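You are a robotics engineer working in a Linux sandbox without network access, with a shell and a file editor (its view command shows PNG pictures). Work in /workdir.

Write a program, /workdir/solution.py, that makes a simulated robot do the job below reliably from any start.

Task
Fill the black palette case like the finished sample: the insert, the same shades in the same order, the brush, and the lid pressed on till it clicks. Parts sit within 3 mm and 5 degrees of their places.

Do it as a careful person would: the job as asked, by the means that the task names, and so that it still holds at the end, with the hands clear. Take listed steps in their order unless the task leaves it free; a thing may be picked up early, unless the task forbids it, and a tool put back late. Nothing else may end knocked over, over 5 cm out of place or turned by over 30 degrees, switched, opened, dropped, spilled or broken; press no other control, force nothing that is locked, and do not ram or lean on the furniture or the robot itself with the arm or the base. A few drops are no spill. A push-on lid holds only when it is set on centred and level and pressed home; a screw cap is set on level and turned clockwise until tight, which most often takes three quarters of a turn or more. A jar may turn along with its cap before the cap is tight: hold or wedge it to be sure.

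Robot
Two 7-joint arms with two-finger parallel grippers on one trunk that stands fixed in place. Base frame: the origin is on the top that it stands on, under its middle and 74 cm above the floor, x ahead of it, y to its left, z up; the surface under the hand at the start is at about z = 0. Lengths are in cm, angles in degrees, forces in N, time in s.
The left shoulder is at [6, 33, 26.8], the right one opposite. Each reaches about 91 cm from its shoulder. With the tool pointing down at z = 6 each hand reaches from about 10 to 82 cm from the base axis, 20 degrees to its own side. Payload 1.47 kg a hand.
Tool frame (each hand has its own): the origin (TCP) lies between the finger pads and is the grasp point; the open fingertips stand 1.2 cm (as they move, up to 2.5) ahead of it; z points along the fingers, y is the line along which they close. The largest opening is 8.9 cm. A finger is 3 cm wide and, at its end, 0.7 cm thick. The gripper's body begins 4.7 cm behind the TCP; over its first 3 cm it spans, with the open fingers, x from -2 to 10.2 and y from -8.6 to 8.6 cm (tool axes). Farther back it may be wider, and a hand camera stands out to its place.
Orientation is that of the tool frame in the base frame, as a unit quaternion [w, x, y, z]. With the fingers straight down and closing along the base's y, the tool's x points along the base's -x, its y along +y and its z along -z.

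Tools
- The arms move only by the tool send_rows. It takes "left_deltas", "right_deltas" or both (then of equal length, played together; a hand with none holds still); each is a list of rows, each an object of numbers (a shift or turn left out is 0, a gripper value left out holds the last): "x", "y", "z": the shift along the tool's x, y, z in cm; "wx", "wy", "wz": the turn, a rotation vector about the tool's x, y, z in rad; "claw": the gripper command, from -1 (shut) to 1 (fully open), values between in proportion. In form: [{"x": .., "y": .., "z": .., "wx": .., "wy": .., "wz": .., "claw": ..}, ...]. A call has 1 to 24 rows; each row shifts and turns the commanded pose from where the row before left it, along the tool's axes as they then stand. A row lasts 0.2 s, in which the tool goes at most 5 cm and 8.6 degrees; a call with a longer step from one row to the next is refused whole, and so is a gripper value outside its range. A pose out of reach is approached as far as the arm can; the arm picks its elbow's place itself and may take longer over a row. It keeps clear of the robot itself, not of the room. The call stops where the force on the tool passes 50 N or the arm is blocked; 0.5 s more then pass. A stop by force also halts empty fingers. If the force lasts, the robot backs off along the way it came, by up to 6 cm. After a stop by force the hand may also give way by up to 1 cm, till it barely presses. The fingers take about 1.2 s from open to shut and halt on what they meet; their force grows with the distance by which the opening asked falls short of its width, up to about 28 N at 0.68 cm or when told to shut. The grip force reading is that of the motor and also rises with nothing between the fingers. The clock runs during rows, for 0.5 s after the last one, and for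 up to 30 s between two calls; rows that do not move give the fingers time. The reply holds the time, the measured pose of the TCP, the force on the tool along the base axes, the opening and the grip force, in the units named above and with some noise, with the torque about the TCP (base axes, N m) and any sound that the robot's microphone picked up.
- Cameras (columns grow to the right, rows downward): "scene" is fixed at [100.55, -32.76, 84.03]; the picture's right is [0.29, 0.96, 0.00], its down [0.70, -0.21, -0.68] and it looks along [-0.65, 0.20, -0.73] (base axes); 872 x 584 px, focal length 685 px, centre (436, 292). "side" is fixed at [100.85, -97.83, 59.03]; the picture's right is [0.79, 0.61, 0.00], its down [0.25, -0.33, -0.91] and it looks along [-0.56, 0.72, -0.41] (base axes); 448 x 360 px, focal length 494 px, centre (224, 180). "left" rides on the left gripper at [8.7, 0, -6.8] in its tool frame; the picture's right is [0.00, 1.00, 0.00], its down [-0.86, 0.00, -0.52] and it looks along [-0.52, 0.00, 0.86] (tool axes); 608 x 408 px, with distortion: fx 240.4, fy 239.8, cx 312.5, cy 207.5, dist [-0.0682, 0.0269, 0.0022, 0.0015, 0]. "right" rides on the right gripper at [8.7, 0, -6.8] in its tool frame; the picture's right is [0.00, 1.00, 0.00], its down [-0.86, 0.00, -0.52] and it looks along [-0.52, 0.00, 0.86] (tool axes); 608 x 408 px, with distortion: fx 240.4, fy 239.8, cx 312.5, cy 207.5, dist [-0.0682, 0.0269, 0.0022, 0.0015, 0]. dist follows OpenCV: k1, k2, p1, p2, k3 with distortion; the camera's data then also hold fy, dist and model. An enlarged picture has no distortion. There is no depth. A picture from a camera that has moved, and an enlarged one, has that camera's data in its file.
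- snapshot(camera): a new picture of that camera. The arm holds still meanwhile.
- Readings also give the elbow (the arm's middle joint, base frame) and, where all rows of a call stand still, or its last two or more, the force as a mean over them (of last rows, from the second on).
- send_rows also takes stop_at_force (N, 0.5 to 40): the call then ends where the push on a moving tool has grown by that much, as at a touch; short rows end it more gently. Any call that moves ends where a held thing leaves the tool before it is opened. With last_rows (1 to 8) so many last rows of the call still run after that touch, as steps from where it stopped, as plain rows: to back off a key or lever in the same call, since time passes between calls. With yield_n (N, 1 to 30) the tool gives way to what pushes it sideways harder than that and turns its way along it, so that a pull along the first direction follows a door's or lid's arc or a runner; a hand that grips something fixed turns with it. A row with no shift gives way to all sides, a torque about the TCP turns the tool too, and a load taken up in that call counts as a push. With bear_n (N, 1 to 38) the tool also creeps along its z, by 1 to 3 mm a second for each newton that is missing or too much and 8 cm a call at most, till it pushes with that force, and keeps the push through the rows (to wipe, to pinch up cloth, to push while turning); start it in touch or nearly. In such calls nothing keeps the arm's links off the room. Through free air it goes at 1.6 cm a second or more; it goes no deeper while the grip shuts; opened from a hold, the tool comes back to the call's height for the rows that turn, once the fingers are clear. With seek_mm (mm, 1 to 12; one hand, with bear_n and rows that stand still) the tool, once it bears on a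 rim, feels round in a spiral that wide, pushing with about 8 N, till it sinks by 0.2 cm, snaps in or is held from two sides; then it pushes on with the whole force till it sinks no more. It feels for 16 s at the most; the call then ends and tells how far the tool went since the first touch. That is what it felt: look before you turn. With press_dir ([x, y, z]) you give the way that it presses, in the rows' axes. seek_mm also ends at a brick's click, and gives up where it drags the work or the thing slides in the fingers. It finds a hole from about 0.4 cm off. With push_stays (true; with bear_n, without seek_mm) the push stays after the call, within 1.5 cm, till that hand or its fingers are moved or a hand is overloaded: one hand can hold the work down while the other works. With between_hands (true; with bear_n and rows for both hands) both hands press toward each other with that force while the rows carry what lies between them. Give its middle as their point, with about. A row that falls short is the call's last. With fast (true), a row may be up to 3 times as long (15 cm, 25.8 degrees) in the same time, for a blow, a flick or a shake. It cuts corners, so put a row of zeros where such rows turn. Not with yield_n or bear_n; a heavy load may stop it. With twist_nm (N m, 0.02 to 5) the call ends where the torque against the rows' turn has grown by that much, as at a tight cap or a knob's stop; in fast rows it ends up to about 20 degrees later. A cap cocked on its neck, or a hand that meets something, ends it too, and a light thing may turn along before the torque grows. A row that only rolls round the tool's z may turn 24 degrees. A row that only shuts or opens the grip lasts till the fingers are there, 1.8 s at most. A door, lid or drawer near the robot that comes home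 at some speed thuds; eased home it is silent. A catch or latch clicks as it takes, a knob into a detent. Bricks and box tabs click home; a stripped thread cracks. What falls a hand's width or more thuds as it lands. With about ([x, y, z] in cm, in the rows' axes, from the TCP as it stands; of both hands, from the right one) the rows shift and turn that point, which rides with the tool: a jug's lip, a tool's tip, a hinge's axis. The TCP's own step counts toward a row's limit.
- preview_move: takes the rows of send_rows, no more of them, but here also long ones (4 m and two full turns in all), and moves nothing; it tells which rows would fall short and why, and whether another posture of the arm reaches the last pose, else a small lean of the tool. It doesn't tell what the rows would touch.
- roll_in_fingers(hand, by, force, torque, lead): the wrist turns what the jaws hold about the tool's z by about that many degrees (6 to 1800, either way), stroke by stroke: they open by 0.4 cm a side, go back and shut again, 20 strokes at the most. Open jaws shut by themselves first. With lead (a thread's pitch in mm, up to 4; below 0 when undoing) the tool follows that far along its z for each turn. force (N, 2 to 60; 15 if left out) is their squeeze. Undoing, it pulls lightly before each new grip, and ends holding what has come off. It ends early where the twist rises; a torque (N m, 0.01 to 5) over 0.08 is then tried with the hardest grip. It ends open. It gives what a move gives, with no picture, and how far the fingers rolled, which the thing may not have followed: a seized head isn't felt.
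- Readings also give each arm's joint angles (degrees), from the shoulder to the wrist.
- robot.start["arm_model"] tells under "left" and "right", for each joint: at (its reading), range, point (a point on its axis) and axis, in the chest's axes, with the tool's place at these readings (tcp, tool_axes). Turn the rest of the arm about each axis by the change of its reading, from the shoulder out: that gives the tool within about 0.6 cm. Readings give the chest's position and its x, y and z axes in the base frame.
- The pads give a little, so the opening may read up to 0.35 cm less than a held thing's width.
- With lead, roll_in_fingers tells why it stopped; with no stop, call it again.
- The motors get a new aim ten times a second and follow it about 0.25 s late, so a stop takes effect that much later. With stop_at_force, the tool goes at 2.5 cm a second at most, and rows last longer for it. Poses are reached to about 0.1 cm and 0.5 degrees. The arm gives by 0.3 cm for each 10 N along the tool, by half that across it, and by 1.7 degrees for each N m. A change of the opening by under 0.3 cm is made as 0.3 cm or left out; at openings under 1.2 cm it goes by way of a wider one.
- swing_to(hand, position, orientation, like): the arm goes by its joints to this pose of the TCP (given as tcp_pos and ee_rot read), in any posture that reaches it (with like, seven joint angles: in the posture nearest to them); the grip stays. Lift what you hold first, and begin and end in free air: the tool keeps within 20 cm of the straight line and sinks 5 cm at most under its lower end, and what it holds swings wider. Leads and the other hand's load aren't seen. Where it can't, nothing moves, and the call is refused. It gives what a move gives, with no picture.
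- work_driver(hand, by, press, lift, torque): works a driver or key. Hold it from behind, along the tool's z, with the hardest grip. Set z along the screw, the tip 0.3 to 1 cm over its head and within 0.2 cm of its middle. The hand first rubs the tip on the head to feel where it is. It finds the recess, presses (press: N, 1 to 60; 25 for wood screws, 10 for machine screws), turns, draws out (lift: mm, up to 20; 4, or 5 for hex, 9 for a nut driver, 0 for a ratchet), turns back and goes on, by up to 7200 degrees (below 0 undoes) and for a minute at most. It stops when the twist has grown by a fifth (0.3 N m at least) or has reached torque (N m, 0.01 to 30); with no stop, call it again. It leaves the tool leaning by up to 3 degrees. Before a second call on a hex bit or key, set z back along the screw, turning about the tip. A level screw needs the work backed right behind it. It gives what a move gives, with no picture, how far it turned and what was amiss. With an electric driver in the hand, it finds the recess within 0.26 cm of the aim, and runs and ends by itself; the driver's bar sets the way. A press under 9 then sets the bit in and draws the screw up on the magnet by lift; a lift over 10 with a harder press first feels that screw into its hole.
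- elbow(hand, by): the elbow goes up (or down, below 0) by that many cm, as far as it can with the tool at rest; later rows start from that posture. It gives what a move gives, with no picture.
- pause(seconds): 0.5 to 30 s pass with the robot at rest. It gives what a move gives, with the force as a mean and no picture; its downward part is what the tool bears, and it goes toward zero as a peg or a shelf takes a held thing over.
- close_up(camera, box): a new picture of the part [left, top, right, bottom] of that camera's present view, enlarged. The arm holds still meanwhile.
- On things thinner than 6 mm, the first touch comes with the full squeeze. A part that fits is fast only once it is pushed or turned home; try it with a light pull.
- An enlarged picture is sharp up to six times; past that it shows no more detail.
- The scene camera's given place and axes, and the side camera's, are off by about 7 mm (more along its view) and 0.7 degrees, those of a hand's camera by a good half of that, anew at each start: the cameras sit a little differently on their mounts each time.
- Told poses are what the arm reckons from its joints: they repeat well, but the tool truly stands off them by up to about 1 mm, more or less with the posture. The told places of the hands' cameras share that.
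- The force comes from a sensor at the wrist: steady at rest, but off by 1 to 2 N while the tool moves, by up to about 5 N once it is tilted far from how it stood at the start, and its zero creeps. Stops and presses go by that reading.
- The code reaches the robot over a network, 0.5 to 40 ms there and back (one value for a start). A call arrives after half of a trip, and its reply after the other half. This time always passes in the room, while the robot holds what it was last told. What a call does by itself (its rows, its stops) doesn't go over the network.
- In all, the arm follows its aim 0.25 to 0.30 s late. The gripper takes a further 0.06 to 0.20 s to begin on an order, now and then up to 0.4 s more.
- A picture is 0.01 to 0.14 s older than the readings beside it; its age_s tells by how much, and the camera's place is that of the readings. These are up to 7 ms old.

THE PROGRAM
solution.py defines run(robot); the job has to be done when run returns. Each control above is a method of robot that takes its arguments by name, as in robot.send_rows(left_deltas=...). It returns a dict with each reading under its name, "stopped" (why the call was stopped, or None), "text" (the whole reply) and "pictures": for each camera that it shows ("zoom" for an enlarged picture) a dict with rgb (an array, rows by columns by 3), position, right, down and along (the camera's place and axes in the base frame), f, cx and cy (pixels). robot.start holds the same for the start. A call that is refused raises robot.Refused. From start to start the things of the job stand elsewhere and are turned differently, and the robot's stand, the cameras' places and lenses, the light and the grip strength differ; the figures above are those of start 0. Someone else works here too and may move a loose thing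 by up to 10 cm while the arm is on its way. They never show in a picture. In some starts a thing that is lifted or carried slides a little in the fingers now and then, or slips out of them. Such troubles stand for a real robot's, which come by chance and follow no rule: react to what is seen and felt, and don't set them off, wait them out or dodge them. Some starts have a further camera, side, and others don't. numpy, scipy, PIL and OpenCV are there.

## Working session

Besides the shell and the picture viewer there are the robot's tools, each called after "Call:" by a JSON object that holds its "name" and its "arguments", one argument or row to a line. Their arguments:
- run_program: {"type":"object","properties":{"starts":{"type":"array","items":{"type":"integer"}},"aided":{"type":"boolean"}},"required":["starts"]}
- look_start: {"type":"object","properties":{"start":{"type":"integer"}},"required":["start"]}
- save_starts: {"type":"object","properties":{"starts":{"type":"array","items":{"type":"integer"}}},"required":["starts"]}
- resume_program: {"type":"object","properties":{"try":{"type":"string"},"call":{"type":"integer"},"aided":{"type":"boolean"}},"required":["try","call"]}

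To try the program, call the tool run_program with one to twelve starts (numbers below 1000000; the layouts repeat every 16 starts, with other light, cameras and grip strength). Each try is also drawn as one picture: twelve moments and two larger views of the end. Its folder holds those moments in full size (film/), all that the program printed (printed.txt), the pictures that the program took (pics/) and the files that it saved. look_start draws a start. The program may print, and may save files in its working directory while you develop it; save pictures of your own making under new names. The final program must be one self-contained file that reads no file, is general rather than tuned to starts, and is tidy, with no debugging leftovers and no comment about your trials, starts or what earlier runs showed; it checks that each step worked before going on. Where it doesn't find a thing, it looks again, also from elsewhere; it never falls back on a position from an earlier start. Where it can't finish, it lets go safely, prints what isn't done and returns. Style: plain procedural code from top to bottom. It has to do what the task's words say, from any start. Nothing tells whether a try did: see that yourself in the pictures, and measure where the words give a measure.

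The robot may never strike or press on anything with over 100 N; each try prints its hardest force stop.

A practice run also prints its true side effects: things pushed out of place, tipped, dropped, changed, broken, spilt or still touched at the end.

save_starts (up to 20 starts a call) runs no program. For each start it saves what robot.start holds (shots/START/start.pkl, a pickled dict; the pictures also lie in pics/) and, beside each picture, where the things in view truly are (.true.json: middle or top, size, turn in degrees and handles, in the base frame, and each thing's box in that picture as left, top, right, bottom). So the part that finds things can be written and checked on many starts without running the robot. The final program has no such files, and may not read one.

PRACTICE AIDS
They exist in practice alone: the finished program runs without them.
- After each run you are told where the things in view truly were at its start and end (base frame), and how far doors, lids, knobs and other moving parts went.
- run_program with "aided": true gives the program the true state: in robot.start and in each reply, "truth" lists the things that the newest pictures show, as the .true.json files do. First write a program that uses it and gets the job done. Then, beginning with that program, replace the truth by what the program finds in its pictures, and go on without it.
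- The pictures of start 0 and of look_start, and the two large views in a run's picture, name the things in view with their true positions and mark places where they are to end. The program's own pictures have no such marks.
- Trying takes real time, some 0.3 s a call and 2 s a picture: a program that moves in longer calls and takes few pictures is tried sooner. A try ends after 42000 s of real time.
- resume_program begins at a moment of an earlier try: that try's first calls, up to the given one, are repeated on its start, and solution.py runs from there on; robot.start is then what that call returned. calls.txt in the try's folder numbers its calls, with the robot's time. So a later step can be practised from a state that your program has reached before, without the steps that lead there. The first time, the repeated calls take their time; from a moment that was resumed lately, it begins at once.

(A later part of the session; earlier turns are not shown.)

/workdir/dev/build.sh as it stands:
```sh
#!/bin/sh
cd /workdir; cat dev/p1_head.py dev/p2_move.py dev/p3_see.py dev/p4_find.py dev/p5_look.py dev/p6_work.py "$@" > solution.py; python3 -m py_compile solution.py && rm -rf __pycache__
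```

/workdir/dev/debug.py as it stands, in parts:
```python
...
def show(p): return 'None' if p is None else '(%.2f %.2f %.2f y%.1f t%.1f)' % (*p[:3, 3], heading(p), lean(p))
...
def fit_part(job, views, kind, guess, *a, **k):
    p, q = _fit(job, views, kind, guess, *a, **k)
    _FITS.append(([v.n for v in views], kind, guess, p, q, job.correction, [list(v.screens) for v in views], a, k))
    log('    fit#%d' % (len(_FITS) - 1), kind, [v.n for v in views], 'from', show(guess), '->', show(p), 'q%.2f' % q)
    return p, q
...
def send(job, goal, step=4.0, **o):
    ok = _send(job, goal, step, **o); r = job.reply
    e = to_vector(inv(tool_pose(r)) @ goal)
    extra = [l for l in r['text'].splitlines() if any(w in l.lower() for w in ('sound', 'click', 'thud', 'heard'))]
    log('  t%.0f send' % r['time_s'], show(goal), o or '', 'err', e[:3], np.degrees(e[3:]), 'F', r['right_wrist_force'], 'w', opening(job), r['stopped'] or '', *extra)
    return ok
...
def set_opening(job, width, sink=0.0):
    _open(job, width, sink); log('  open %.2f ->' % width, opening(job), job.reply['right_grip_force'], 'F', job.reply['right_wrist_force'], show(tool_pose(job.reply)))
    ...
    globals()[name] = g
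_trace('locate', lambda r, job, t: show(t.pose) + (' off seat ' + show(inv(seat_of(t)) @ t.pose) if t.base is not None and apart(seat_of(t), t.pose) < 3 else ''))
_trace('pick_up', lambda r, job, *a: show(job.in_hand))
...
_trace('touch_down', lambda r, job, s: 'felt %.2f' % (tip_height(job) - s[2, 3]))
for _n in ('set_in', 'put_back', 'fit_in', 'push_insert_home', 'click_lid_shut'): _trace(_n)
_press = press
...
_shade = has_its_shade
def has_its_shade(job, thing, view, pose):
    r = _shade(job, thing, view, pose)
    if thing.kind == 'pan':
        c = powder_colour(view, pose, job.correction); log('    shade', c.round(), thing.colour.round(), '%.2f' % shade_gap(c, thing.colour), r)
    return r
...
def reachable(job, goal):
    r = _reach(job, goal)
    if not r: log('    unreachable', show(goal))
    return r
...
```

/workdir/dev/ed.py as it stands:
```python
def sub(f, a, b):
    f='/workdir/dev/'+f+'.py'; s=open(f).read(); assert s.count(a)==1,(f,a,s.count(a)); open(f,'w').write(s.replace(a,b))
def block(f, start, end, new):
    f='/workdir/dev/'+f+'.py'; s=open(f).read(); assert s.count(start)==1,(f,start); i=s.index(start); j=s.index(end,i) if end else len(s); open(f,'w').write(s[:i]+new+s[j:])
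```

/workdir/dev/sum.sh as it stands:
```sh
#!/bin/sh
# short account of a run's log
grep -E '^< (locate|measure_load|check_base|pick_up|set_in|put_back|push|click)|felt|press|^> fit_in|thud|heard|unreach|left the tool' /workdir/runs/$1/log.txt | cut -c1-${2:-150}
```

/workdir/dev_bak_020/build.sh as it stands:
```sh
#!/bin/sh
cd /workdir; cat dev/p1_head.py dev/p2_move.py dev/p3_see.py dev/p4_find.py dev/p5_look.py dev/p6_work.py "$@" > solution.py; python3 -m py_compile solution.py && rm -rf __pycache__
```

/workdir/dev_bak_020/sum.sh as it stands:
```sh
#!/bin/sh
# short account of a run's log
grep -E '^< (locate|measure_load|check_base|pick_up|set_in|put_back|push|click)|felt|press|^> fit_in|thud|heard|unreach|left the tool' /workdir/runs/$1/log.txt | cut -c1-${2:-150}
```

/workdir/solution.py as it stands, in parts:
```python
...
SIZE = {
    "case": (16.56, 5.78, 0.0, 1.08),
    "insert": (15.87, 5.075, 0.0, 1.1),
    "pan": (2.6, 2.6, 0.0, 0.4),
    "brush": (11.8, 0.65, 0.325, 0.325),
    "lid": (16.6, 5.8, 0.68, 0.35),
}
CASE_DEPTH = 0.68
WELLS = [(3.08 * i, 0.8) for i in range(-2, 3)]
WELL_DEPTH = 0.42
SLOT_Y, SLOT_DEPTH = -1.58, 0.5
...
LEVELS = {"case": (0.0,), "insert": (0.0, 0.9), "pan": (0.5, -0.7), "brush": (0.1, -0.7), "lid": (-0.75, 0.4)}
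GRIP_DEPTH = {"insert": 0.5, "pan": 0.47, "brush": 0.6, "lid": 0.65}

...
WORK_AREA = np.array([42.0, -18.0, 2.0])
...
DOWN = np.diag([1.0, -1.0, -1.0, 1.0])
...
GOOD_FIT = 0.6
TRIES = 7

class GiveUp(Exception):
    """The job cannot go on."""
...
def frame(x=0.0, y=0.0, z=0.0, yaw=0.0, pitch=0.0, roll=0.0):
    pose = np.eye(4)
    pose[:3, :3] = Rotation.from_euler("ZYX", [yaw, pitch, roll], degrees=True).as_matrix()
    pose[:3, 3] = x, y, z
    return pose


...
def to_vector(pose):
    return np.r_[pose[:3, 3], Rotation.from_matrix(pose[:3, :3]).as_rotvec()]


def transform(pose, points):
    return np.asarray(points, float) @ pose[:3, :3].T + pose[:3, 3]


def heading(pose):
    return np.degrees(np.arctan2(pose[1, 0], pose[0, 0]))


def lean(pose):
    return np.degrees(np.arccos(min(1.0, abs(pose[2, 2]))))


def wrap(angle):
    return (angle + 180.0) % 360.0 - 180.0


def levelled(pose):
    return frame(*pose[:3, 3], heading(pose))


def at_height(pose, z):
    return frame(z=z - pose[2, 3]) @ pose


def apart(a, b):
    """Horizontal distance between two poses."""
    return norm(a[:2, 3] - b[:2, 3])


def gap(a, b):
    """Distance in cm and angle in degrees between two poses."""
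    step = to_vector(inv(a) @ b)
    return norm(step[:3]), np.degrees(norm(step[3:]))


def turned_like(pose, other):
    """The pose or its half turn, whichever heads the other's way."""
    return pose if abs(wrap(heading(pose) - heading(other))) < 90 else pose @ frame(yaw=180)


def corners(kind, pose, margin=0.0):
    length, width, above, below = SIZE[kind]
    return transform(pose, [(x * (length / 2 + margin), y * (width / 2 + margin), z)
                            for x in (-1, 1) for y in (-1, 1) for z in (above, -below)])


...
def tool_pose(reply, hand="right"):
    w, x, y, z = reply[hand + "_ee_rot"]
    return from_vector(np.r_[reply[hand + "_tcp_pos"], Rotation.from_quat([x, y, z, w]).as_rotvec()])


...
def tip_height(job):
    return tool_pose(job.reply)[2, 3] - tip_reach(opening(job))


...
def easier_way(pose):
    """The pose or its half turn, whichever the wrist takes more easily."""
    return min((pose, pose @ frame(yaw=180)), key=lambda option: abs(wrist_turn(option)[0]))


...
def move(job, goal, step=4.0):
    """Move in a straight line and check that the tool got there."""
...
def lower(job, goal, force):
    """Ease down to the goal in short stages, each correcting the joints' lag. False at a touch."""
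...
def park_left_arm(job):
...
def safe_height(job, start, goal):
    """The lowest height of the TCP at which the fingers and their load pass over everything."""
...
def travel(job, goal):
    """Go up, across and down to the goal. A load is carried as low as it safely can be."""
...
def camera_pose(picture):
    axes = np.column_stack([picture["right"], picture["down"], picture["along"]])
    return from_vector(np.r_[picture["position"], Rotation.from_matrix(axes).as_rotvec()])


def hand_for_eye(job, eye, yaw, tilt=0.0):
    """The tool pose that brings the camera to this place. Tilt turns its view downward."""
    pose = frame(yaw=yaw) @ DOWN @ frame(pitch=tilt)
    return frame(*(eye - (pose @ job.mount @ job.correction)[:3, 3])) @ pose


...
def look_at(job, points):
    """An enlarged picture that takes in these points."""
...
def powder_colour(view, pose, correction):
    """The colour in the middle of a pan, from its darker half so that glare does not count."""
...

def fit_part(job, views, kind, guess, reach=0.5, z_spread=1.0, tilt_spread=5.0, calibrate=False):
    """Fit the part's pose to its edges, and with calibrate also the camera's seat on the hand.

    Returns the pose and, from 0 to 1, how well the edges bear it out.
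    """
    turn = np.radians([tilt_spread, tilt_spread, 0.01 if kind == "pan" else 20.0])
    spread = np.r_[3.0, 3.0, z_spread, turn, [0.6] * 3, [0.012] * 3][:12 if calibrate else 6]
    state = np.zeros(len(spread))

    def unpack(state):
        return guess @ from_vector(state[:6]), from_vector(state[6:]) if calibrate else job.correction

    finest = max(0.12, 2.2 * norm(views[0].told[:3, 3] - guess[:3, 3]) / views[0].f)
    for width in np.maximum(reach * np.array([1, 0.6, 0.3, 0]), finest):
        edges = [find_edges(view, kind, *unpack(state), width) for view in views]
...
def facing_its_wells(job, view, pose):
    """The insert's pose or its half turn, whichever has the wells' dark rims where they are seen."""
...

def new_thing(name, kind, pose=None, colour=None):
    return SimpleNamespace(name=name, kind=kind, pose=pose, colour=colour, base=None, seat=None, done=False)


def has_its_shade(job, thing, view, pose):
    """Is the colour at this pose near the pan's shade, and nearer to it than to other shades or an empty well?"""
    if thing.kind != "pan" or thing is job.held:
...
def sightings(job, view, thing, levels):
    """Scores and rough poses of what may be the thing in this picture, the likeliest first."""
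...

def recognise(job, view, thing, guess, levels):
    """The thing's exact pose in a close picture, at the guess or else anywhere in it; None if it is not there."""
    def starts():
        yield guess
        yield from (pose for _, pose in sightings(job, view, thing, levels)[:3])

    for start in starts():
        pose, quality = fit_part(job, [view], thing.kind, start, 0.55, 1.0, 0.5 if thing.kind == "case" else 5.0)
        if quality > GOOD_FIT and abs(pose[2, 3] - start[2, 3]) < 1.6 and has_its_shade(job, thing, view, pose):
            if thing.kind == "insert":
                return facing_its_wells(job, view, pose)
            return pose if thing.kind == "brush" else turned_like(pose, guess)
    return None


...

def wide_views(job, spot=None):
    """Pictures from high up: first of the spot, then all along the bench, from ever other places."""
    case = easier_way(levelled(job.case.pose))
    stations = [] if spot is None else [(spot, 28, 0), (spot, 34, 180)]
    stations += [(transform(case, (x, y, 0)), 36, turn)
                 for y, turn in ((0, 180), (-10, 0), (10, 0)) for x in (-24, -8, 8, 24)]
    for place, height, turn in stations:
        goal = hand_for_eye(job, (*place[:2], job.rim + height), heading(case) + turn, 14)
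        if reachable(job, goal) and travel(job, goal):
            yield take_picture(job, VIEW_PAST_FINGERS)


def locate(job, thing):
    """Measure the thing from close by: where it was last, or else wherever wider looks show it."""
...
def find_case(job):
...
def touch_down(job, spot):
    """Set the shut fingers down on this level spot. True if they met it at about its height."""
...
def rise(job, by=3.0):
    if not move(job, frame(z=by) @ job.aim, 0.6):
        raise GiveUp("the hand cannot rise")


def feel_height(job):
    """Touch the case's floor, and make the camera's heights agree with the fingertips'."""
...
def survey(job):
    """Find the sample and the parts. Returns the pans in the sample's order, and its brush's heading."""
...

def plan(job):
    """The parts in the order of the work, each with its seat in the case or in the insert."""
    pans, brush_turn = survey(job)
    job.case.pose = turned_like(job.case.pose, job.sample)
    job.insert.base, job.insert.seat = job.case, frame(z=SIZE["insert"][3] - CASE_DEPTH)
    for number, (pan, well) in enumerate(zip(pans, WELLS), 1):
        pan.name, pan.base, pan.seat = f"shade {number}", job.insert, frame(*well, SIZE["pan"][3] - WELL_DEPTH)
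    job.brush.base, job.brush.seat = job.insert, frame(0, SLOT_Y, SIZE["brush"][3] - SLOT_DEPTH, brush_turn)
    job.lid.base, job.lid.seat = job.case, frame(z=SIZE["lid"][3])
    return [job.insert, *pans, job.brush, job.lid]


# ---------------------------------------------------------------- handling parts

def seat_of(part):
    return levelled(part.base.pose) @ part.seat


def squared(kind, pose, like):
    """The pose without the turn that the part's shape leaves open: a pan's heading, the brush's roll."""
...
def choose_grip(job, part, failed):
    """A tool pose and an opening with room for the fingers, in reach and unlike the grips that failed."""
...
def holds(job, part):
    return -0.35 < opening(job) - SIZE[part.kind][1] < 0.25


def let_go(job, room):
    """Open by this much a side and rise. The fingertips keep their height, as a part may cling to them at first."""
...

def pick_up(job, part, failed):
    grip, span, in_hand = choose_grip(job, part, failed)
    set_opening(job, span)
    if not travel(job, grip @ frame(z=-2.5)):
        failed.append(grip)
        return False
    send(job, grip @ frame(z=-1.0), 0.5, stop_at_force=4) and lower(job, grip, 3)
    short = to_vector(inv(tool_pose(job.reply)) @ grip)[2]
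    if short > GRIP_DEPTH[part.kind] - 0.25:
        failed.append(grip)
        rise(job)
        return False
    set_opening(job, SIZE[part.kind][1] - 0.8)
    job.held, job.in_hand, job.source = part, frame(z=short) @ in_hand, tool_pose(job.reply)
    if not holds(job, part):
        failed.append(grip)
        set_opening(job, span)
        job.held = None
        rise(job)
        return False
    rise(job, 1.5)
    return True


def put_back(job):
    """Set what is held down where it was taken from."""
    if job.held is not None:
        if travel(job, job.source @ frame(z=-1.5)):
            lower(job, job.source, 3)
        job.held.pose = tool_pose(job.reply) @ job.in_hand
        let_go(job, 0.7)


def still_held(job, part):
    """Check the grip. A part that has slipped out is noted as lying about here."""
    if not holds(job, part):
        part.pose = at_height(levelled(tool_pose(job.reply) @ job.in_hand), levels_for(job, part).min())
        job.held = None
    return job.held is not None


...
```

View /tmp/a.png

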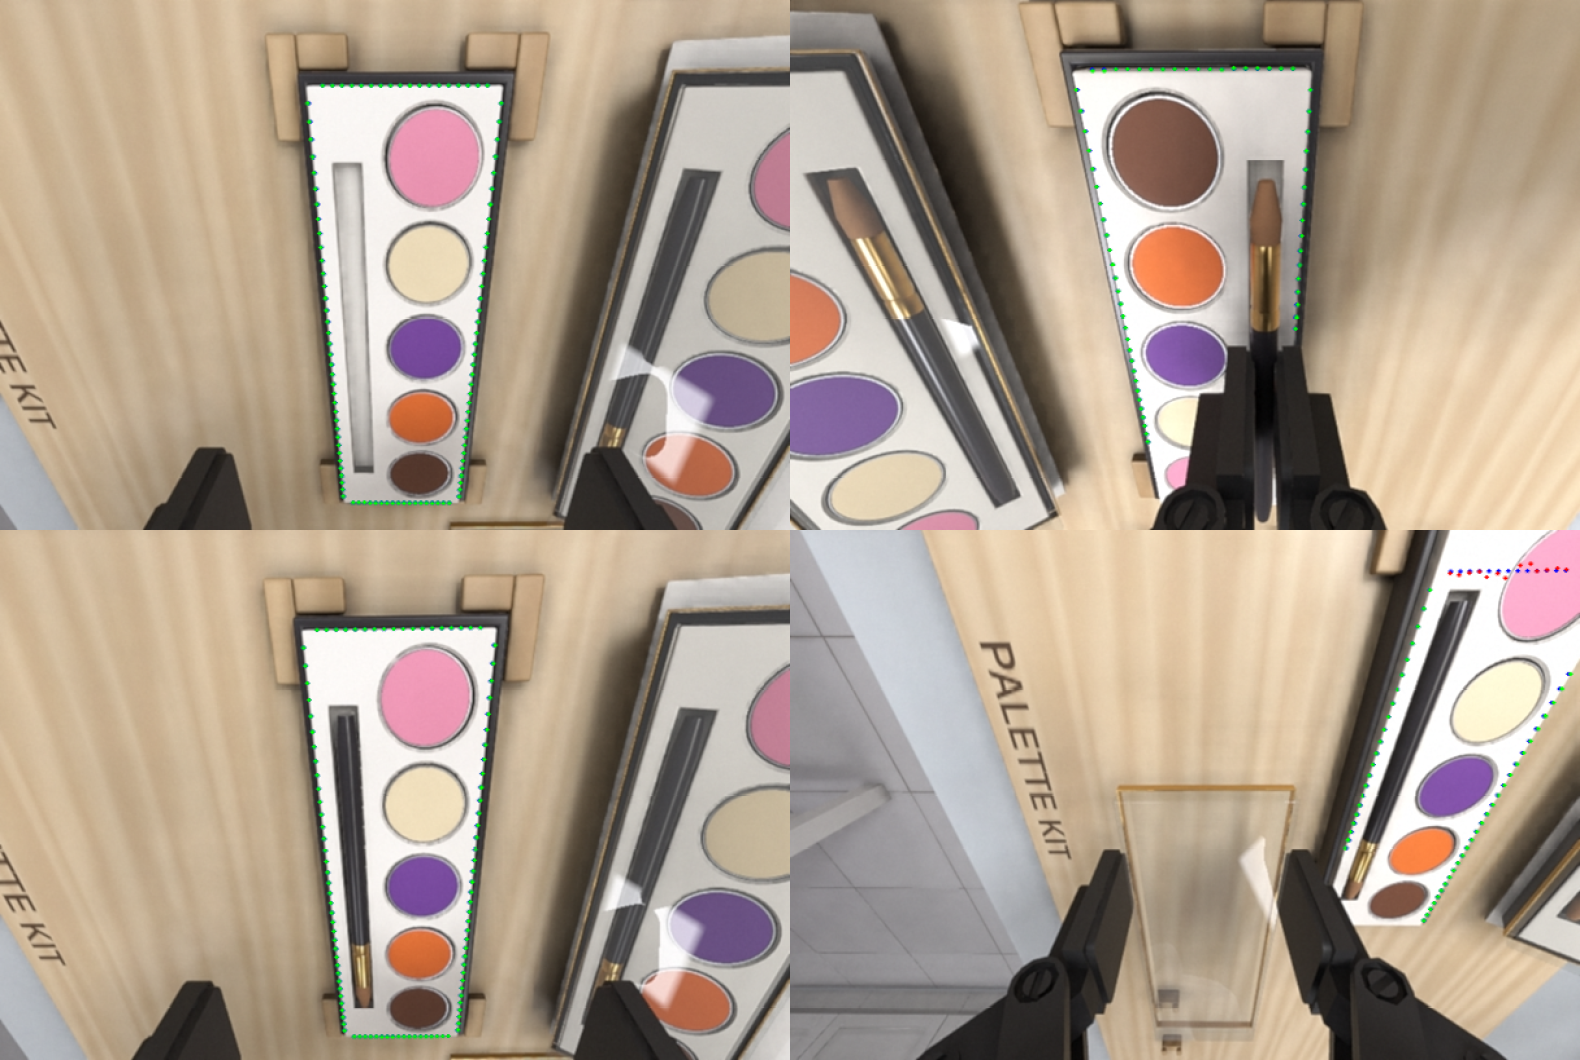

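```bash
cd /workdir; grep -h -B1 '^< check_base insert' runs/0{17,18,19,20}_*/log.txt | cut -c1-140; python3 - <<'EOF'
exec(open('/workdir/dev/ed.py').read())
sub('p1_head','"insert": (15.87, 5.075, 0.0, 1.1)','"insert": (15.9, 5.1, 0.0, 1.1)')
sub('p1_head','{"insert": 0.5, "pan": 0.47, "brush": 0.6, "lid": 0.65}','{"insert": 0.7, "pan": 0.47, "brush": 0.6, "lid": 0.85}')
sub('p1_head','TRIES = 7','TRIES = 10')
sub('p1_head','CASE_DEPTH = 0.68\n','CASE_DEPTH = 0.68\nINSERT_TOP = SIZE["insert"][3] - CASE_DEPTH\n')
# fit_part: one tuple of spreads
sub('p3_see','def fit_part(job, views, kind, guess, reach=0.5, z_spread=1.0, tilt_spread=5.0, calibrate=False):','def fit_part(job, views, kind, guess, reach, z_spread, tilt_spread, calibrate=False):')
sub('p3_see','spread = np.r_[3.0, 3.0, z_spread, turn,','spread = np.r_[2 * reach, 2 * reach, z_spread, turn,')

block('p5_look','def new_thing','def has_its_shade','''def new_thing(name, kind, pose=None, colour=None):
    return SimpleNamespace(name=name, kind=kind, pose=pose, colour=colour, base=None, seat=None,
                           first_grip=None, first_place=None, done=False)


''')
block('p5_look','def recognise','def wide_views','''def recognise(job, view, thing, guess, levels, z_spread):
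    """The thing's pose in a close picture, at the guess or else anywhere in it; None if it is not there."""
    def starts():
        yield guess
        yield from (pose for _, pose in sightings(job, view, thing, levels)[:3])

    for start in starts():
        pose, quality = fit_part(job, [view], thing.kind, start, 0.55, z_spread, 0.5 if thing is job.case else 5.0)
        if quality > GOOD_FIT and abs(pose[2, 3] - start[2, 3]) < 1.6 and has_its_shade(job, thing, view, pose):
            if thing.kind == "insert":
                return facing_its_wells(job, view, pose)
            return pose if thing.kind == "brush" else turned_like(pose, guess)
    return None


def levels_for(job, thing):
    return job.rim + np.array(LEVELS[thing.kind])


def view_from_above(job, kind, pose, yaw, aside):
    """A close picture of a part at this pose, from over its end and a little aside; None if out of reach."""
    goal = hand_for_eye(job, transform(frame(*pose[:3, 3], yaw), (7.8, aside, 13.5)), yaw)
    goal = at_height(goal, max(goal[2, 3], safe_height(job, goal, goal)))
    if reachable(job, goal) and travel(job, goal):
        return look_at(job, corners(kind, pose, 1.3))
    return None


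def close_look(job, thing, guess):
    """Look at the guess twice from just above it, from either end, and note the thing's pose if it is there."""
    ahead = heading(easier_way(levelled(job.case.pose if thing.kind == "pan" else guess)))
    for yaw in (ahead, ahead + 180):
        first = view_from_above(job, thing.kind, guess, yaw, 2.2)
        pose = first and recognise(job, first, thing, guess, levels_for(job, thing), 1.0)
        second = pose is not None and view_from_above(job, thing.kind, pose, yaw, -2.2)
        if not second:
            continue
        pose, quality = fit_part(job, [first, second], thing.kind, pose, 0.4, 1.0, 0.5 if thing is job.case else 5.0)
        if quality > GOOD_FIT:
            thing.pose = pose
            if thing.kind == "pan":
                thing.colour = powder_colour(second, pose, job.correction)
            elif thing is job.insert and thing.colour is None:
                thing.colour = powder_colour(second, pose @ frame(*WELLS[2]), job.correction)
            return True
    return False


''')
block('p5_look','def plan',None,'''def plan(job):
    """The parts in the order of the work, each with its seat: on its base, at a height over the case's rim."""
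    pans, brush_turn = survey(job)
    job.case.pose = turned_like(job.case.pose, job.sample)
    job.insert.base, job.insert.seat = job.case, frame(z=INSERT_TOP)
    for number, (pan, well) in enumerate(zip(pans, WELLS), 1):
        pan.name, pan.base = f"shade {number}", job.insert
        pan.seat = frame(*well, INSERT_TOP + SIZE["pan"][3] - WELL_DEPTH)
    job.brush.base = job.lid.base = job.insert
    job.brush.seat = frame(0, SLOT_Y, INSERT_TOP + SIZE["brush"][3] - SLOT_DEPTH, brush_turn)
    job.lid.seat = frame(z=SIZE["lid"][3])
    # The nearest wells are filled first, so that no pan is carried over an empty well of another shade.
    if sum(transform(inv(job.case.pose), pan.pose[:3, 3])[0] for pan in pans) > 0:
        pans.reverse()
    return [job.insert, *pans, job.brush, job.lid]


''')

sub('p6_work','''def seat_of(part):
    return levelled(part.base.pose) @ part.seat''','''def seat_of(job, part):
    return at_height(levelled(part.base.pose), job.rim) @ part.seat''')
block('p6_work','def pick_up',None,'''def pick_up(job, part, failed):
    """Grip the part and lift it a little. A grip that fails is added to the failed ones."""
    grip, span, in_hand = choose_grip(job, part, failed)
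    set_opening(job, span)
    if travel(job, grip @ frame(z=-2.5)) and send(job, grip @ frame(z=-1.0), 0.5, stop_at_force=4):
        lower(job, grip, 3)
    short = to_vector(inv(tool_pose(job.reply)) @ grip)[2]
    if short < GRIP_DEPTH[part.kind] - 0.25:
        set_opening(job, SIZE[part.kind][1] - 0.8)
        if holds(job, part):
            job.held, job.in_hand = part, frame(z=short) @ in_hand
            if part.first_grip is None:
                part.first_grip, part.first_place = grip, part.pose
            rise(job, 1.5)
            return True
        set_opening(job, span)
    failed.append(grip)
    rise(job)
    return False


def put_back(job):
    """Set what is held down where it was first taken from. False if nothing is held or it slips out."""
    part = job.held
    if part is None:
        return False
    goal = frame(*(part.first_place - part.first_grip @ job.in_hand)[:3, 3]) @ part.first_grip
    if holds(job, part):
        travel(job, frame(z=1.5) @ goal)
    if holds(job, part):
        lower(job, at_height(job.aim, goal[2, 3]), 3)
    part.pose = tool_pose(job.reply) @ job.in_hand
    if holds(job, part):
        let_go(job, 0.7)
        return True
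    part.pose, job.held = at_height(levelled(part.pose), levels_for(job, part).min()), None
    rise(job)
    return False


def measure_load(job, part):
    """See how the part sits in the fingers now. True if the picture shows it."""
    guess = tool_pose(job.reply) @ job.in_hand
    view = look_at(job, corners(part.kind, guess, 1.0))
    pose = recognise(job, view, part, guess, [guess[2, 3]], 0.15 if part is job.brush else 1.0)
    if pose is None or gap(pose, guess)[0] > 3 or not holds(job, part):
        return False
    job.in_hand = inv(view.tool) @ squared(part.kind, pose, guess)
    return True


def check_base(job, part):
    """Look past the load, or through the clear lid, at the case or the insert. True if it is still in its place."""
    base = part.base
    view = look_at(job, corners(base.kind, base.pose, 0.9))
    length, width, above, below = SIZE[part.kind]
    view.screens = [(view.tool @ job.in_hand @ frame(z=z), (length / 2 + 0.2, width / 2 + 0.2))
                    for z in (above, -below) if part is not job.lid]
    pose, quality = fit_part(job, [view], base.kind, base.pose, 0.3, 0.05 if base is job.case else 0.2, 0.3)
    if quality < GOOD_FIT or apart(pose, base.pose) > 0.25:
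        return False
    if base is job.insert:
        base.pose = pose
    return True


def hand_at_seat(job, part):
    """The tool pose that puts the held part on its seat."""
    seat = seat_of(job, part)
    if part.kind == "pan":
        return easier_way(seat) @ DOWN @ frame(*-job.in_hand[:3, 3])
    if part is job.lid:
        seat = turned_like(seat, easier_way(seat) @ DOWN @ job.in_hand)
    return seat @ inv(job.in_hand)


def lookout(job, part):
    """Where the load is looked at: over its seat or, for a part as wide as the case, away from the sample."""
    pose = hand_at_seat(job, part)
    if part.kind in ("insert", "lid"):
        away = -np.sign(transform(inv(job.case.pose), job.sample[:3, 3])[1])
        pose = frame(*transform(part.base.pose, (0, 8.5 * away, 0)), heading(pose)) @ frame(x=-3.0) @ DOWN
    return at_height(pose, safe_height(job, pose, pose))


def set_in(job, part):
    """Carry the held part to its seat and let go of it there. False if it did not get there."""
    for _ in range(3):
        if not (travel(job, lookout(job, part)) and holds(job, part) and measure_load(job, part)):
            return False
        if part is job.lid and not travel(job, frame(z=1.7) @ hand_at_seat(job, part)):
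            return False
        if not check_base(job, part):
            return False
        goal = hand_at_seat(job, part)
        if not travel(job, frame(z=1.7) @ goal):
            return False
        # The insert fits tightly, so it is only started here and pushed home with the fingertips.
        short, force = (0.35, 5) if part is job.insert else (-0.05, 3)
        lower(job, frame(z=short) @ goal, force)
        if not holds(job, part):
            return False
        if tool_pose(job.reply)[2, 3] - goal[2, 3] < 0.8:
            part.pose = seat_of(job, part)
            let_go(job, 1.1)
            return True
        rise(job, 2.0)
    return False


def in_place(job, part):
    """Does the part, as last seen, lie in its seat or squarely over it?"""
    off = inv(seat_of(job, part)) @ part.pose
    x, y, z = off[:3, 3]
    skew = abs(wrap(heading(turned_like(off, np.eye(4)) if part is job.lid else off)))
    if part.kind == "pan":
        return np.hypot(x, y) < 0.25 and abs(z) < 0.2 and lean(off) < 4
    if part is job.brush:
        return abs(x) < 0.7 and abs(y) < 0.25 and skew < 2
    return np.hypot(x, y) < 0.25 and abs(z) < 0.9 and skew < 2


def press(job, done):
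    """Push with growing force, giving way sideways, until done says so; then ease off."""
    reached = False
    for force in (8, 14, 20, 26, 32, 38, 38):
        x, y, _ = 0.012 * job.aim[:3, :3].T @ job.reply["right_wrist_force"]
        job.reply = job.robot.send_rows(right_deltas=[{"x": float(x), "y": float(y)}] + [{"z": 0}] * 7, bear_n=force)
        reached = done()
        if reached or job.reply["stopped"]:
            break
    job.reply = job.robot.send_rows(right_deltas=[{"z": 0}] * 8, bear_n=1)
    job.aim = tool_pose(job.reply)
    return reached


def push_insert_home(job):
    """Press the insert down until the fingertips feel its top at the height it has on the case's floor."""
    seat = seat_of(job, job.insert)
    for x in (0, -4.6, 4.6, 0):
        touched = touch_down(job, seat @ frame(x, -0.5))
        if touched:
            press(job, lambda: tip_height(job) < seat[2, 3] + 0.02)
        home = touched and x == 0 and tip_height(job) < seat[2, 3] + 0.1
        rise(job)
        if home:
            job.insert.pose = seat
            return True
    return False


def brush_lies_low(job):
    """Feel that both halves of the brush are down in the slot."""
    top = seat_of(job, job.brush) @ frame(z=SIZE["brush"][2])
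    for x in (-3.2, 3.0):
        low = touch_down(job, top @ frame(x)) and tip_height(job) < top[2, 3] + 0.15
        rise(job)
        if not low:
            return False
    return True


def heard_click(job):
    return any(sound in str(job.reply.get("heard")) for sound in ("click", "snap"))


def click_lid_shut(job):
    """Press on the lid until it is heard to click and is felt to be down."""
    top = seat_of(job, job.lid) @ frame(z=SIZE["lid"][2])
    for x in (0, -4, 4):
        clicked = touch_down(job, top @ frame(x)) and press(job, lambda: heard_click(job))
        down = tip_height(job) < top[2, 3] + 0.25
        rise(job)
        if clicked and down:
            return True
    return False


def finish_off(job, part):
    """Press home or feel a part that lies in its place. True if it is all the way down."""
    if part is job.insert:
        return push_insert_home(job)
    if part is job.brush:
        return brush_lies_low(job)
    if part is job.lid:
        return click_lid_shut(job)
    return True


def fit_in(job, part):
    """Bring the part into its seat, looking after each try whether it is there."""
    failed = []
    locate(job, part.base)
    for _ in range(TRIES):
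        locate(job, part)
        if in_place(job, part) and finish_off(job, part):
            part.done = True
            return
        if not (pick_up(job, part, failed) and set_in(job, part)):
            # The case is not measured again while the insert may be lying across it.
            if put_back(job) or part is not job.insert:
                locate(job, part.base)
    raise GiveUp(f"the {part.name} will not go into its place")


def withdraw(job):
    try:
        put_back(job)
    except GiveUp as trouble:
        print(f"Trouble in letting go: {trouble}.")
    move(job, at_height(job.aim, max(job.aim[2, 3], 22.0)))


def run(robot):
    lens, hand = robot.start["pictures"]["right"], tool_pose(robot.start)
    job = SimpleNamespace(robot=robot, reply=robot.start, aim=hand, held=None, in_hand=None,
                          lens=lens, mount=inv(hand) @ camera_pose(lens), correction=np.eye(4), screens=[],
                          rim=WORK_AREA[2], sample=None)
    job.things = [new_thing(kind, kind) for kind in ("case", "insert", "brush", "lid")]
    job.case, job.insert, job.brush, job.lid = job.things
    parts = [job.insert, new_thing("shades", "pan"), job.brush, job.lid]
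    try:
        park_left_arm(job)
        find_case(job)
        feel_height(job)
        parts = plan(job)
        for part in parts:
            fit_in(job, part)
        print("Done: the case is filled like the sample and its lid has clicked shut.")
    except (GiveUp, robot.Refused) as trouble:
        print(f"Stopped: {trouble}. Not done: {', '.join(part.name for part in parts if not part.done)}.")
    withdraw(job)
''')
sub('debug',"show(inv(seat_of(t)) @ t.pose) if t.base is not None and apart(seat_of(t), t.pose) < 3","show(inv(seat_of(job, t)) @ t.pose) if t.base is not None and apart(seat_of(job, t), t.pose) < 3")
sub('debug',"'push_insert_home', 'click_lid_shut')","'push_insert_home', 'click_lid_shut', 'brush_lies_low')")
EOF
dev/build.sh dev/debug.py; wc -l solution.py
```

```text
    fit#13 case [21] from (37.65 -16.03 1.98 y135.1 t0.1) -> (37.60 -16.00 1.98 y134.7 t0.1) q1.00
< check_base insert True (37.65 -16.03 1.98 y135.1 t0.1) t152
--
    fit#13 case [21] from (41.30 -19.56 1.98 y135.1 t0.3) -> (41.30 -19.58 1.98 y135.0 t0.3) q1.00
< check_base insert True (41.30 -19.56 1.98 y135.1 t0.3) t152
--
    fit#13 case [21] from (37.69 -16.05 2.04 y135.3 t0.1) -> (37.67 -16.06 2.04 y134.8 t0.1) q1.00
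< check_base insert True (37.69 -16.05 2.04 y135.3 t0.1) t146
--
    fit#13 case [21] from (41.29 -19.58 1.95 y135.1 t0.2) -> (41.32 -19.65 1.95 y135.0 t0.2) q1.00
< check_base insert True (41.29 -19.58 1.95 y135.1 t0.2) t146
--
    fit#13 case [21] from (37.72 -16.05 1.99 y135.3 t0.2) -> (37.71 -16.06 1.99 y134.9 t0.1) q1.00
< check_base insert True (37.72 -16.05 1.99 y135.3 t0.2) t155
--
    fit#13 case [21] from (41.29 -19.54 1.95 y134.9 t0.3) -> (41.31 -19.57 1.95 y134.8 t0.3) q1.00
< check_base insert True (41.29 -19.54 1.95 y134.9 t0.3) t154
1265 solution.pygrep: runs/017_*/log.txt: No such file or directory
```

Call:
{"name": "run_program", "arguments": {
  "starts": [0,1]
}}

```text
start 0: the program ran to its end; ended at 676 s after 686 calls; force stops 0; side effects: none; picture: runs/021_start0/film.png
truly, at the start (base frame, cm): palette insert middle [22.3, 5.8, 1.5], turned -42.0 degrees; pink eyeshadow middle [52.6, -37.2, 2.3], turned 135.0 degrees; cream eyeshadow middle [44.4, -29.1, 2.3], turned 135.0 degrees; purple eyeshadow middle [62.4, -27.3, 2.3], turned 135.0 degrees; orange eyeshadow middle [54.3, -19.2, 2.3], turned 135.0 degrees; brown eyeshadow middle [53.5, -28.3, 2.3], turned 135.0 degrees; eye brush middle [30.6, 6.6, 2.1], turned 135.0 degrees; palette lid middle [13.7, -6.2, 1.4], turned 43.0 degrees; blue eyeshadow middle [48.5, -33.2, 2.3], turned 135.0 degrees; finished sample middle [30.1, -23.6, 3.9], turned 135.0 degrees; green eyeshadow middle [49.4, -24.2, 2.3], turned 135.0 degrees; palette case middle [37.7, -16.0, 1.5], turned 135.0 degrees; palette kit board middle [38.4, -15.3, 1.1], turned 135.0 degrees
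truly, at the end (base frame, cm): palette insert middle [37.7, -15.9, 1.9], turned 135.0 degrees; pink eyeshadow middle [41.6, -20.8, 2.2], turned 135.0 degrees; cream eyeshadow middle [39.3, -18.7, 2.2], turned 135.0 degrees; purple eyeshadow middle [37.2, -16.5, 2.2], turned 136.0 degrees; orange eyeshadow middle [34.9, -14.2, 2.2], turned 133.0 degrees; brown eyeshadow middle [32.8, -12.1, 2.2], turned -45.0 degrees; eye brush middle [38.8, -14.7, 2.3], turned 135.0 degrees; palette lid middle [37.7, -15.9, 2.5], turned -45.0 degrees; palette case middle [37.7, -15.9, 1.5], turned 135.0 degrees; finished sample middle [30.1, -23.6, 3.9], turned 135.0 degrees; palette kit board middle [38.4, -15.3, 1.1], turned 135.0 degrees; green eyeshadow middle [49.4, -24.2, 2.3], turned 135.0 degrees; blue eyeshadow middle [48.5, -33.2, 2.3], turned 135.0 degrees
Done: the case is filled like the sample and its lid has clicked shut.

start 1: the program ran to its end; ended at 714 s after 696 calls; force stops 0; side effects: none; picture: runs/021_start1/film.png
truly, at the start (base frame, cm): palette insert middle [28.5, -2.6, 1.5], turned 135.0 degrees; pink eyeshadow middle [56.1, -40.8, 2.3], turned 135.0 degrees; cream eyeshadow middle [48.0, -32.6, 2.3], turned 135.0 degrees; purple eyeshadow middle [66.0, -30.9, 2.3], turned 135.0 degrees; orange eyeshadow middle [57.9, -22.7, 2.3], turned 135.0 degrees; brown eyeshadow middle [57.0, -31.8, 2.3], turned 135.0 degrees; eye brush middle [34.2, 3.1, 2.1], turned 135.0 degrees; palette lid middle [23.8, -17.5, 1.4], turned 46.0 degrees; finished sample middle [33.7, -27.1, 3.9], turned 135.0 degrees; palette case middle [41.2, -19.6, 1.5], turned 135.0 degrees; palette kit board middle [41.9, -18.9, 1.1], turned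 135.0 degrees; green eyeshadow middle [52.9, -27.7, 2.3], turned 135.0 degrees; blue eyeshadow middle [52.1, -36.7, 2.3], turned 135.0 degrees
truly, at the end (base frame, cm): palette insert middle [41.3, -19.5, 1.9], turned 135.0 degrees; pink eyeshadow middle [45.1, -24.4, 2.2], turned 136.0 degrees; cream eyeshadow middle [42.9, -22.2, 2.2], turned 136.0 degrees; purple eyeshadow middle [40.7, -20.1, 2.2], turned 137.0 degrees; orange eyeshadow middle [38.5, -17.9, 2.2], turned 136.0 degrees; brown eyeshadow middle [36.3, -15.7, 2.2], turned 136.0 degrees; eye brush middle [42.4, -18.4, 2.3], turned 135.0 degrees; palette lid middle [41.2, -19.5, 2.5], turned -45.0 degrees; palette case middle [41.2, -19.5, 1.5], turned 135.0 degrees; finished sample middle [33.7, -27.1, 3.9], turned 135.0 degrees; palette kit board middle [42.0, -18.8, 1.1], turned 135.0 degrees; green eyeshadow middle [52.9, -27.7, 2.3], turned 135.0 degrees; blue eyeshadow middle [52.1, -36.7, 2.3], turned 135.0 degrees
Done: the case is filled like the sample and its lid has clicked shut.
```

View /workdir/runs/021_start1/film.png

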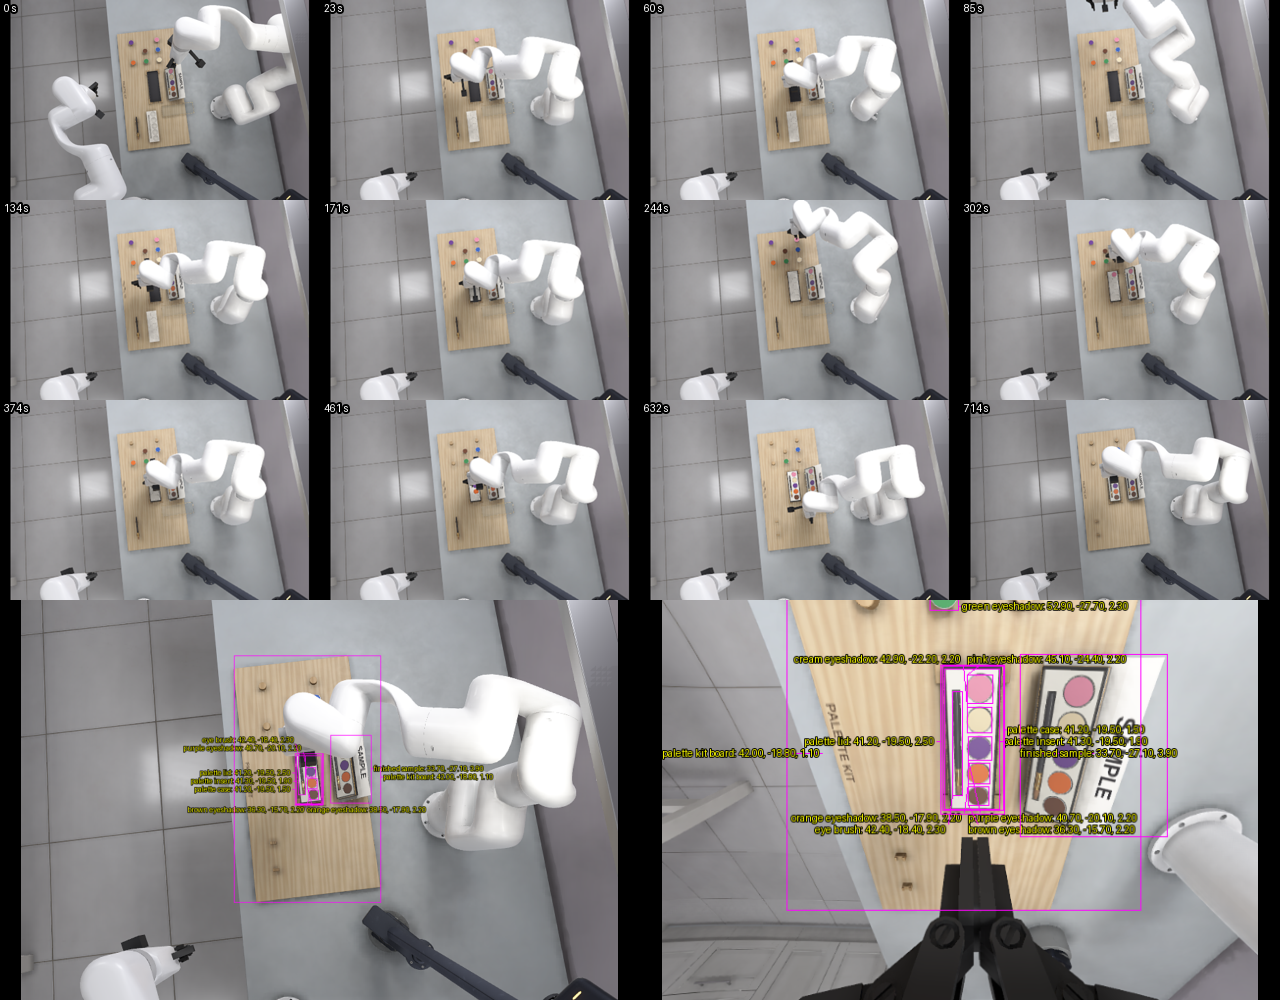

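```bash
cd /workdir; dev/sum.sh 021_start0 130; echo; dev/sum.sh 021_start1 130 | grep -vE 'locate insert|check_base|pick_up|^< set_in.*True'
```

```text
< locate case  (37.67 -16.05 2.00 y135.1 t0.1) t44
< touch_down  True felt 0.00 t56
> fit_in insert
< locate case  (37.67 -16.05 2.00 y135.1 t0.1) t128
< locate insert  (22.28 5.80 2.01 y-42.0 t0.2) t140
< pick_up insert  True (0.00 0.00 1.50 y180.0 t0.0) t154
< measure_load insert True (0.09 0.09 1.51 y179.9 t0.8) t161
< check_base insert True (37.67 -16.05 2.00 y135.1 t0.1) t162
< set_in insert True  t181
< locate insert  (37.62 -16.04 2.95 y135.0 t0.7) off seat (0.05 0.03 0.53 y-0.1 t0.7) t187
< touch_down  True felt 0.57 t198
   press (38.16 -15.61 5.33 y-44.9 t0.4) [-1.7, -1.0, 8.7] 0.0 None [] None False
   press (38.25 -15.57 5.06 y-44.8 t0.5) [-2.1, -1.3, 13.7] 0.0 None [] None False
   press (38.24 -15.57 4.98 y-44.8 t0.5) [-4.3, -2.4, 19.9] 0.0 None [] None False
   press (38.21 -15.59 4.85 y-44.8 t0.4) [-6.7, -3.9, 25.7] 0.0 None [] None True
< push_insert_home  True  t210
> fit_in shade 1
< locate insert  (37.65 -16.05 2.46 y135.1 t0.4) off seat (0.02 0.01 0.04 y-0.0 t0.4) t217
< locate shade 1  (52.57 -37.26 2.54 y0.0 t0.2) t226
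< pick_up shade 1  True (0.00 -0.00 1.97 y-0.0 t0.0) t241
< measure_load shade 1 True (-0.06 0.07 1.97 y-0.0 t0.4) t244
< check_base shade 1 True (37.65 -16.05 2.42 y135.1 t0.3) t245
< set_in shade 1 True  t261
< locate shade 1  (41.48 -20.99 2.35 y135.1 t0.5) off seat (-0.03 -0.01 -0.05 y0.0 t0.5) t267
> fit_in shade 2
< locate insert  (37.66 -16.05 2.42 y135.1 t0.2) off seat (0.02 0.00 -0.00 y-0.0 t0.2) t275
< locate shade 2  (44.41 -29.13 2.53 y0.0 t0.6) t285
< pick_up shade 2  True (-0.00 0.00 1.98 y0.0 t0.0) t298
< measure_load shade 2 True (0.03 0.08 1.99 y-0.0 t0.2) t302
< check_base shade 2 True (37.63 -16.06 2.41 y135.2 t0.2) t303
< set_in shade 2 True  t321
< locate shade 2  (39.19 -18.77 2.37 y135.2 t0.7) off seat (0.06 0.02 -0.03 y0.0 t0.7) t327
> fit_in shade 3
< locate insert  (37.61 -16.02 2.44 y135.1 t0.3) off seat (0.07 0.03 0.01 y-0.0 t0.3) t333
< locate shade 3  (62.42 -27.31 2.46 y0.0 t0.7) t342
< pick_up shade 3  True (0.00 -0.00 2.03 y-0.0 t0.0) t355
< measure_load shade 3 True (-0.02 0.10 2.01 y-0.0 t0.2) t358
< check_base shade 3 True (37.59 -16.03 2.42 y135.1 t0.3) t359
< set_in shade 3 True  t376
< locate shade 3  (37.04 -16.58 2.32 y135.1 t0.5) off seat (0.00 -0.03 -0.08 y-0.0 t0.5) t382
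> fit_in shade 4
< locate insert  (37.61 -16.01 2.39 y135.1 t0.2) off seat (0.08 0.02 -0.03 y-0.0 t0.2) t388
< locate shade 4  (54.28 -19.21 2.48 y0.0 t0.5) t397
< pick_up shade 4  True (-0.00 0.00 1.97 y0.0 t0.0) t410
< measure_load shade 4 True (-0.05 0.10 1.94 y0.0 t0.7) t413
< check_base shade 4 True (37.62 -16.05 2.44 y135.2 t0.2) t414
< set_in shade 4 True  t430
< locate shade 4  (34.78 -14.33 2.32 y135.2 t0.2) off seat (0.15 -0.01 -0.08 y0.0 t0.2) t436
> fit_in shade 5
< locate insert  (37.60 -16.00 2.41 y135.1 t0.4) off seat (0.09 0.01 -0.02 y-0.0 t0.4) t442
< locate shade 5  (53.46 -28.25 2.53 y0.0 t1.4) t451
< pick_up shade 5  True (0.00 0.00 2.00 y0.0 t0.0) t464
< measure_load shade 5 True (-0.01 -0.07 2.01 y-0.3 t0.7) t470
< check_base shade 5 True (37.61 -16.01 2.38 y135.1 t0.3) t471
< set_in shade 5 True  t487
< locate shade 5  (32.62 -12.18 2.38 y135.1 t1.1) off seat (0.08 0.01 -0.02 y-0.0 t1.1) t498
> fit_in brush
< locate insert  (37.60 -16.00 2.43 y135.2 t0.3) off seat (0.09 0.02 0.00 y0.0 t0.3) t506
< locate brush  (30.61 6.54 2.10 y135.2 t0.4) t518
< pick_up brush  True (0.00 0.00 2.13 y0.0 t0.0) t531
< measure_load brush True (-0.03 -0.07 2.11 y0.3 t0.4) t535
< check_base brush True (37.64 -16.00 2.43 y135.2 t0.3) t536
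< set_in brush True  t554
< locate brush  (38.71 -14.74 2.38 y134.7 t2.8) off seat (0.13 -0.07 0.14 y-0.5 t2.8) t564
< touch_down  True felt 0.09 t575
< touch_down  True felt 0.08 t588
> fit_in lid
< locate insert  (37.71 -15.91 2.44 y135.1 t0.3) off seat (0.07 -0.13 0.01 y-0.0 t0.3) t596
< locate lid  (13.68 -6.21 1.38 y43.2 t0.1) t606
< pick_up lid  True (-0.00 0.00 1.87 y0.0 t0.0) t621
< measure_load lid True (0.09 0.07 1.83 y0.3 t0.2) t626
< check_base lid True (37.71 -15.91 2.41 y135.1 t0.3) t630
< set_in lid True  t649
< locate lid  (37.70 -15.94 2.71 y135.3 t1.0) off seat (-0.01 0.02 0.35 y0.2 t1.0) t655
< touch_down  True felt 0.18 t667
   press (37.82 -15.94 5.60 y-45.1 t0.3) [-2.3, -1.6, 8.0] 0.0 None [] None False
   press (37.77 -15.96 5.48 y-45.1 t0.3) [-5.0, -3.1, 13.8] 0.0 snap ['heard: snap'] None True
< click_lid_shut  True  t675
< put_back  False  t675

< locate case  (41.29 -19.56 2.00 y135.0 t0.4) t45
< touch_down  True felt -0.04 t60
> fit_in insert
< locate case  (41.29 -19.58 1.94 y135.0 t0.5) t136
< measure_load insert True (0.10 0.08 1.53 y-0.1 t0.2) t167
< touch_down  True felt 0.54 t211
   press (41.69 -19.20 5.31 y-45.0 t0.3) [-3.1, -1.5, 7.8] 0.0 None [] None False
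   press (41.77 -19.15 5.12 y-45.0 t0.2) [-2.9, -0.2, 12.8] 0.0 None [] None False
   press (41.76 -19.13 4.92 y-45.2 t0.2) [-4.8, -2.7, 19.7] 0.0 None [] None False
   press (41.77 -19.14 4.92 y-45.2 t0.3) [-6.6, -3.0, 26.3] 0.0 None [] None False
   press (41.75 -19.19 4.77 y-45.2 t0.5) [-7.8, -3.0, 31.1] 0.0 None [] None True
< push_insert_home  True  t226
> fit_in shade 1
< locate shade 1  (56.11 -40.75 2.48 y-0.0 t0.4) t242
< measure_load shade 1 True (0.07 -0.09 1.93 y0.0 t0.6) t258
< locate shade 1  (45.05 -24.56 2.34 y135.0 t0.3) off seat (0.00 0.04 -0.01 y-0.0 t0.3) t281
> fit_in shade 2
< locate shade 2  (48.02 -32.63 2.49 y0.0 t0.9) t298
< measure_load shade 2 True (-0.01 -0.11 2.00 y-0.0 t0.5) t315
< locate shade 2  (42.90 -22.34 2.38 y135.0 t0.2) off seat (-0.00 0.00 0.03 y0.0 t0.2) t339
> fit_in shade 3
< locate shade 3  (66.04 -30.89 2.49 y0.0 t1.3) t354
< measure_load shade 3 True (-0.04 -0.12 1.95 y-0.0 t0.6) t373
< locate shade 3  (40.76 -20.17 2.33 y135.0 t0.6) off seat (-0.00 -0.01 -0.02 y0.0 t0.6) t397
> fit_in shade 4
< locate shade 4  (57.90 -22.75 2.45 y0.0 t0.8) t412
< measure_load shade 4 True (0.05 -0.14 1.94 y0.0 t0.6) t429
< locate shade 4  (38.56 -17.94 2.34 y135.1 t0.5) off seat (0.07 -0.03 -0.02 y0.0 t0.5) t452
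> fit_in shade 5
< locate shade 5  (57.06 -31.78 2.47 y0.0 t1.2) t469
< measure_load shade 5 True (-0.00 -0.11 1.99 y-0.0 t0.4) t486
< locate shade 5  (36.36 -15.73 2.38 y135.0 t1.2) off seat (0.07 -0.02 0.02 y0.0 t1.2) t511
> fit_in brush
< locate brush  (34.26 3.05 2.16 y135.1 t0.6) t532
< measure_load brush True (0.01 0.09 2.22 y-0.3 t0.5) t548
< locate brush  (42.43 -18.39 2.34 y134.6 t2.4) off seat (0.04 -0.08 0.14 y-0.4 t2.4) t578
< touch_down  True felt 0.07 t590
< touch_down  True felt 0.09 t604
> fit_in lid
< locate lid  (23.95 -17.41 1.43 y46.1 t0.1) t624
< measure_load lid True (-4.40 -0.09 2.00 y0.1 t0.9) t648
< locate lid  (41.31 -19.47 2.67 y135.2 t0.4) off seat (0.08 0.02 0.37 y0.1 t0.4) t683
< touch_down  True felt 0.16 t700
   press (41.47 -19.46 5.55 y-44.8 t0.2) [-2.7, -0.9, 8.6] 0.0 None [] None False
   press (41.50 -19.43 5.52 y-44.9 t0.3) [-4.6, -3.4, 15.7] 0.0 None [] None False
   press (41.50 -19.43 5.51 y-44.9 t0.3) [-5.1, -3.5, 19.7] 0.0 None [] None False
   press (41.45 -19.47 5.41 y-44.9 t0.3) [-7.6, -4.2, 25.1] 0.0 snap ['heard: snap'] None True
< click_lid_shut  True  t713
< put_back  False  t713
```

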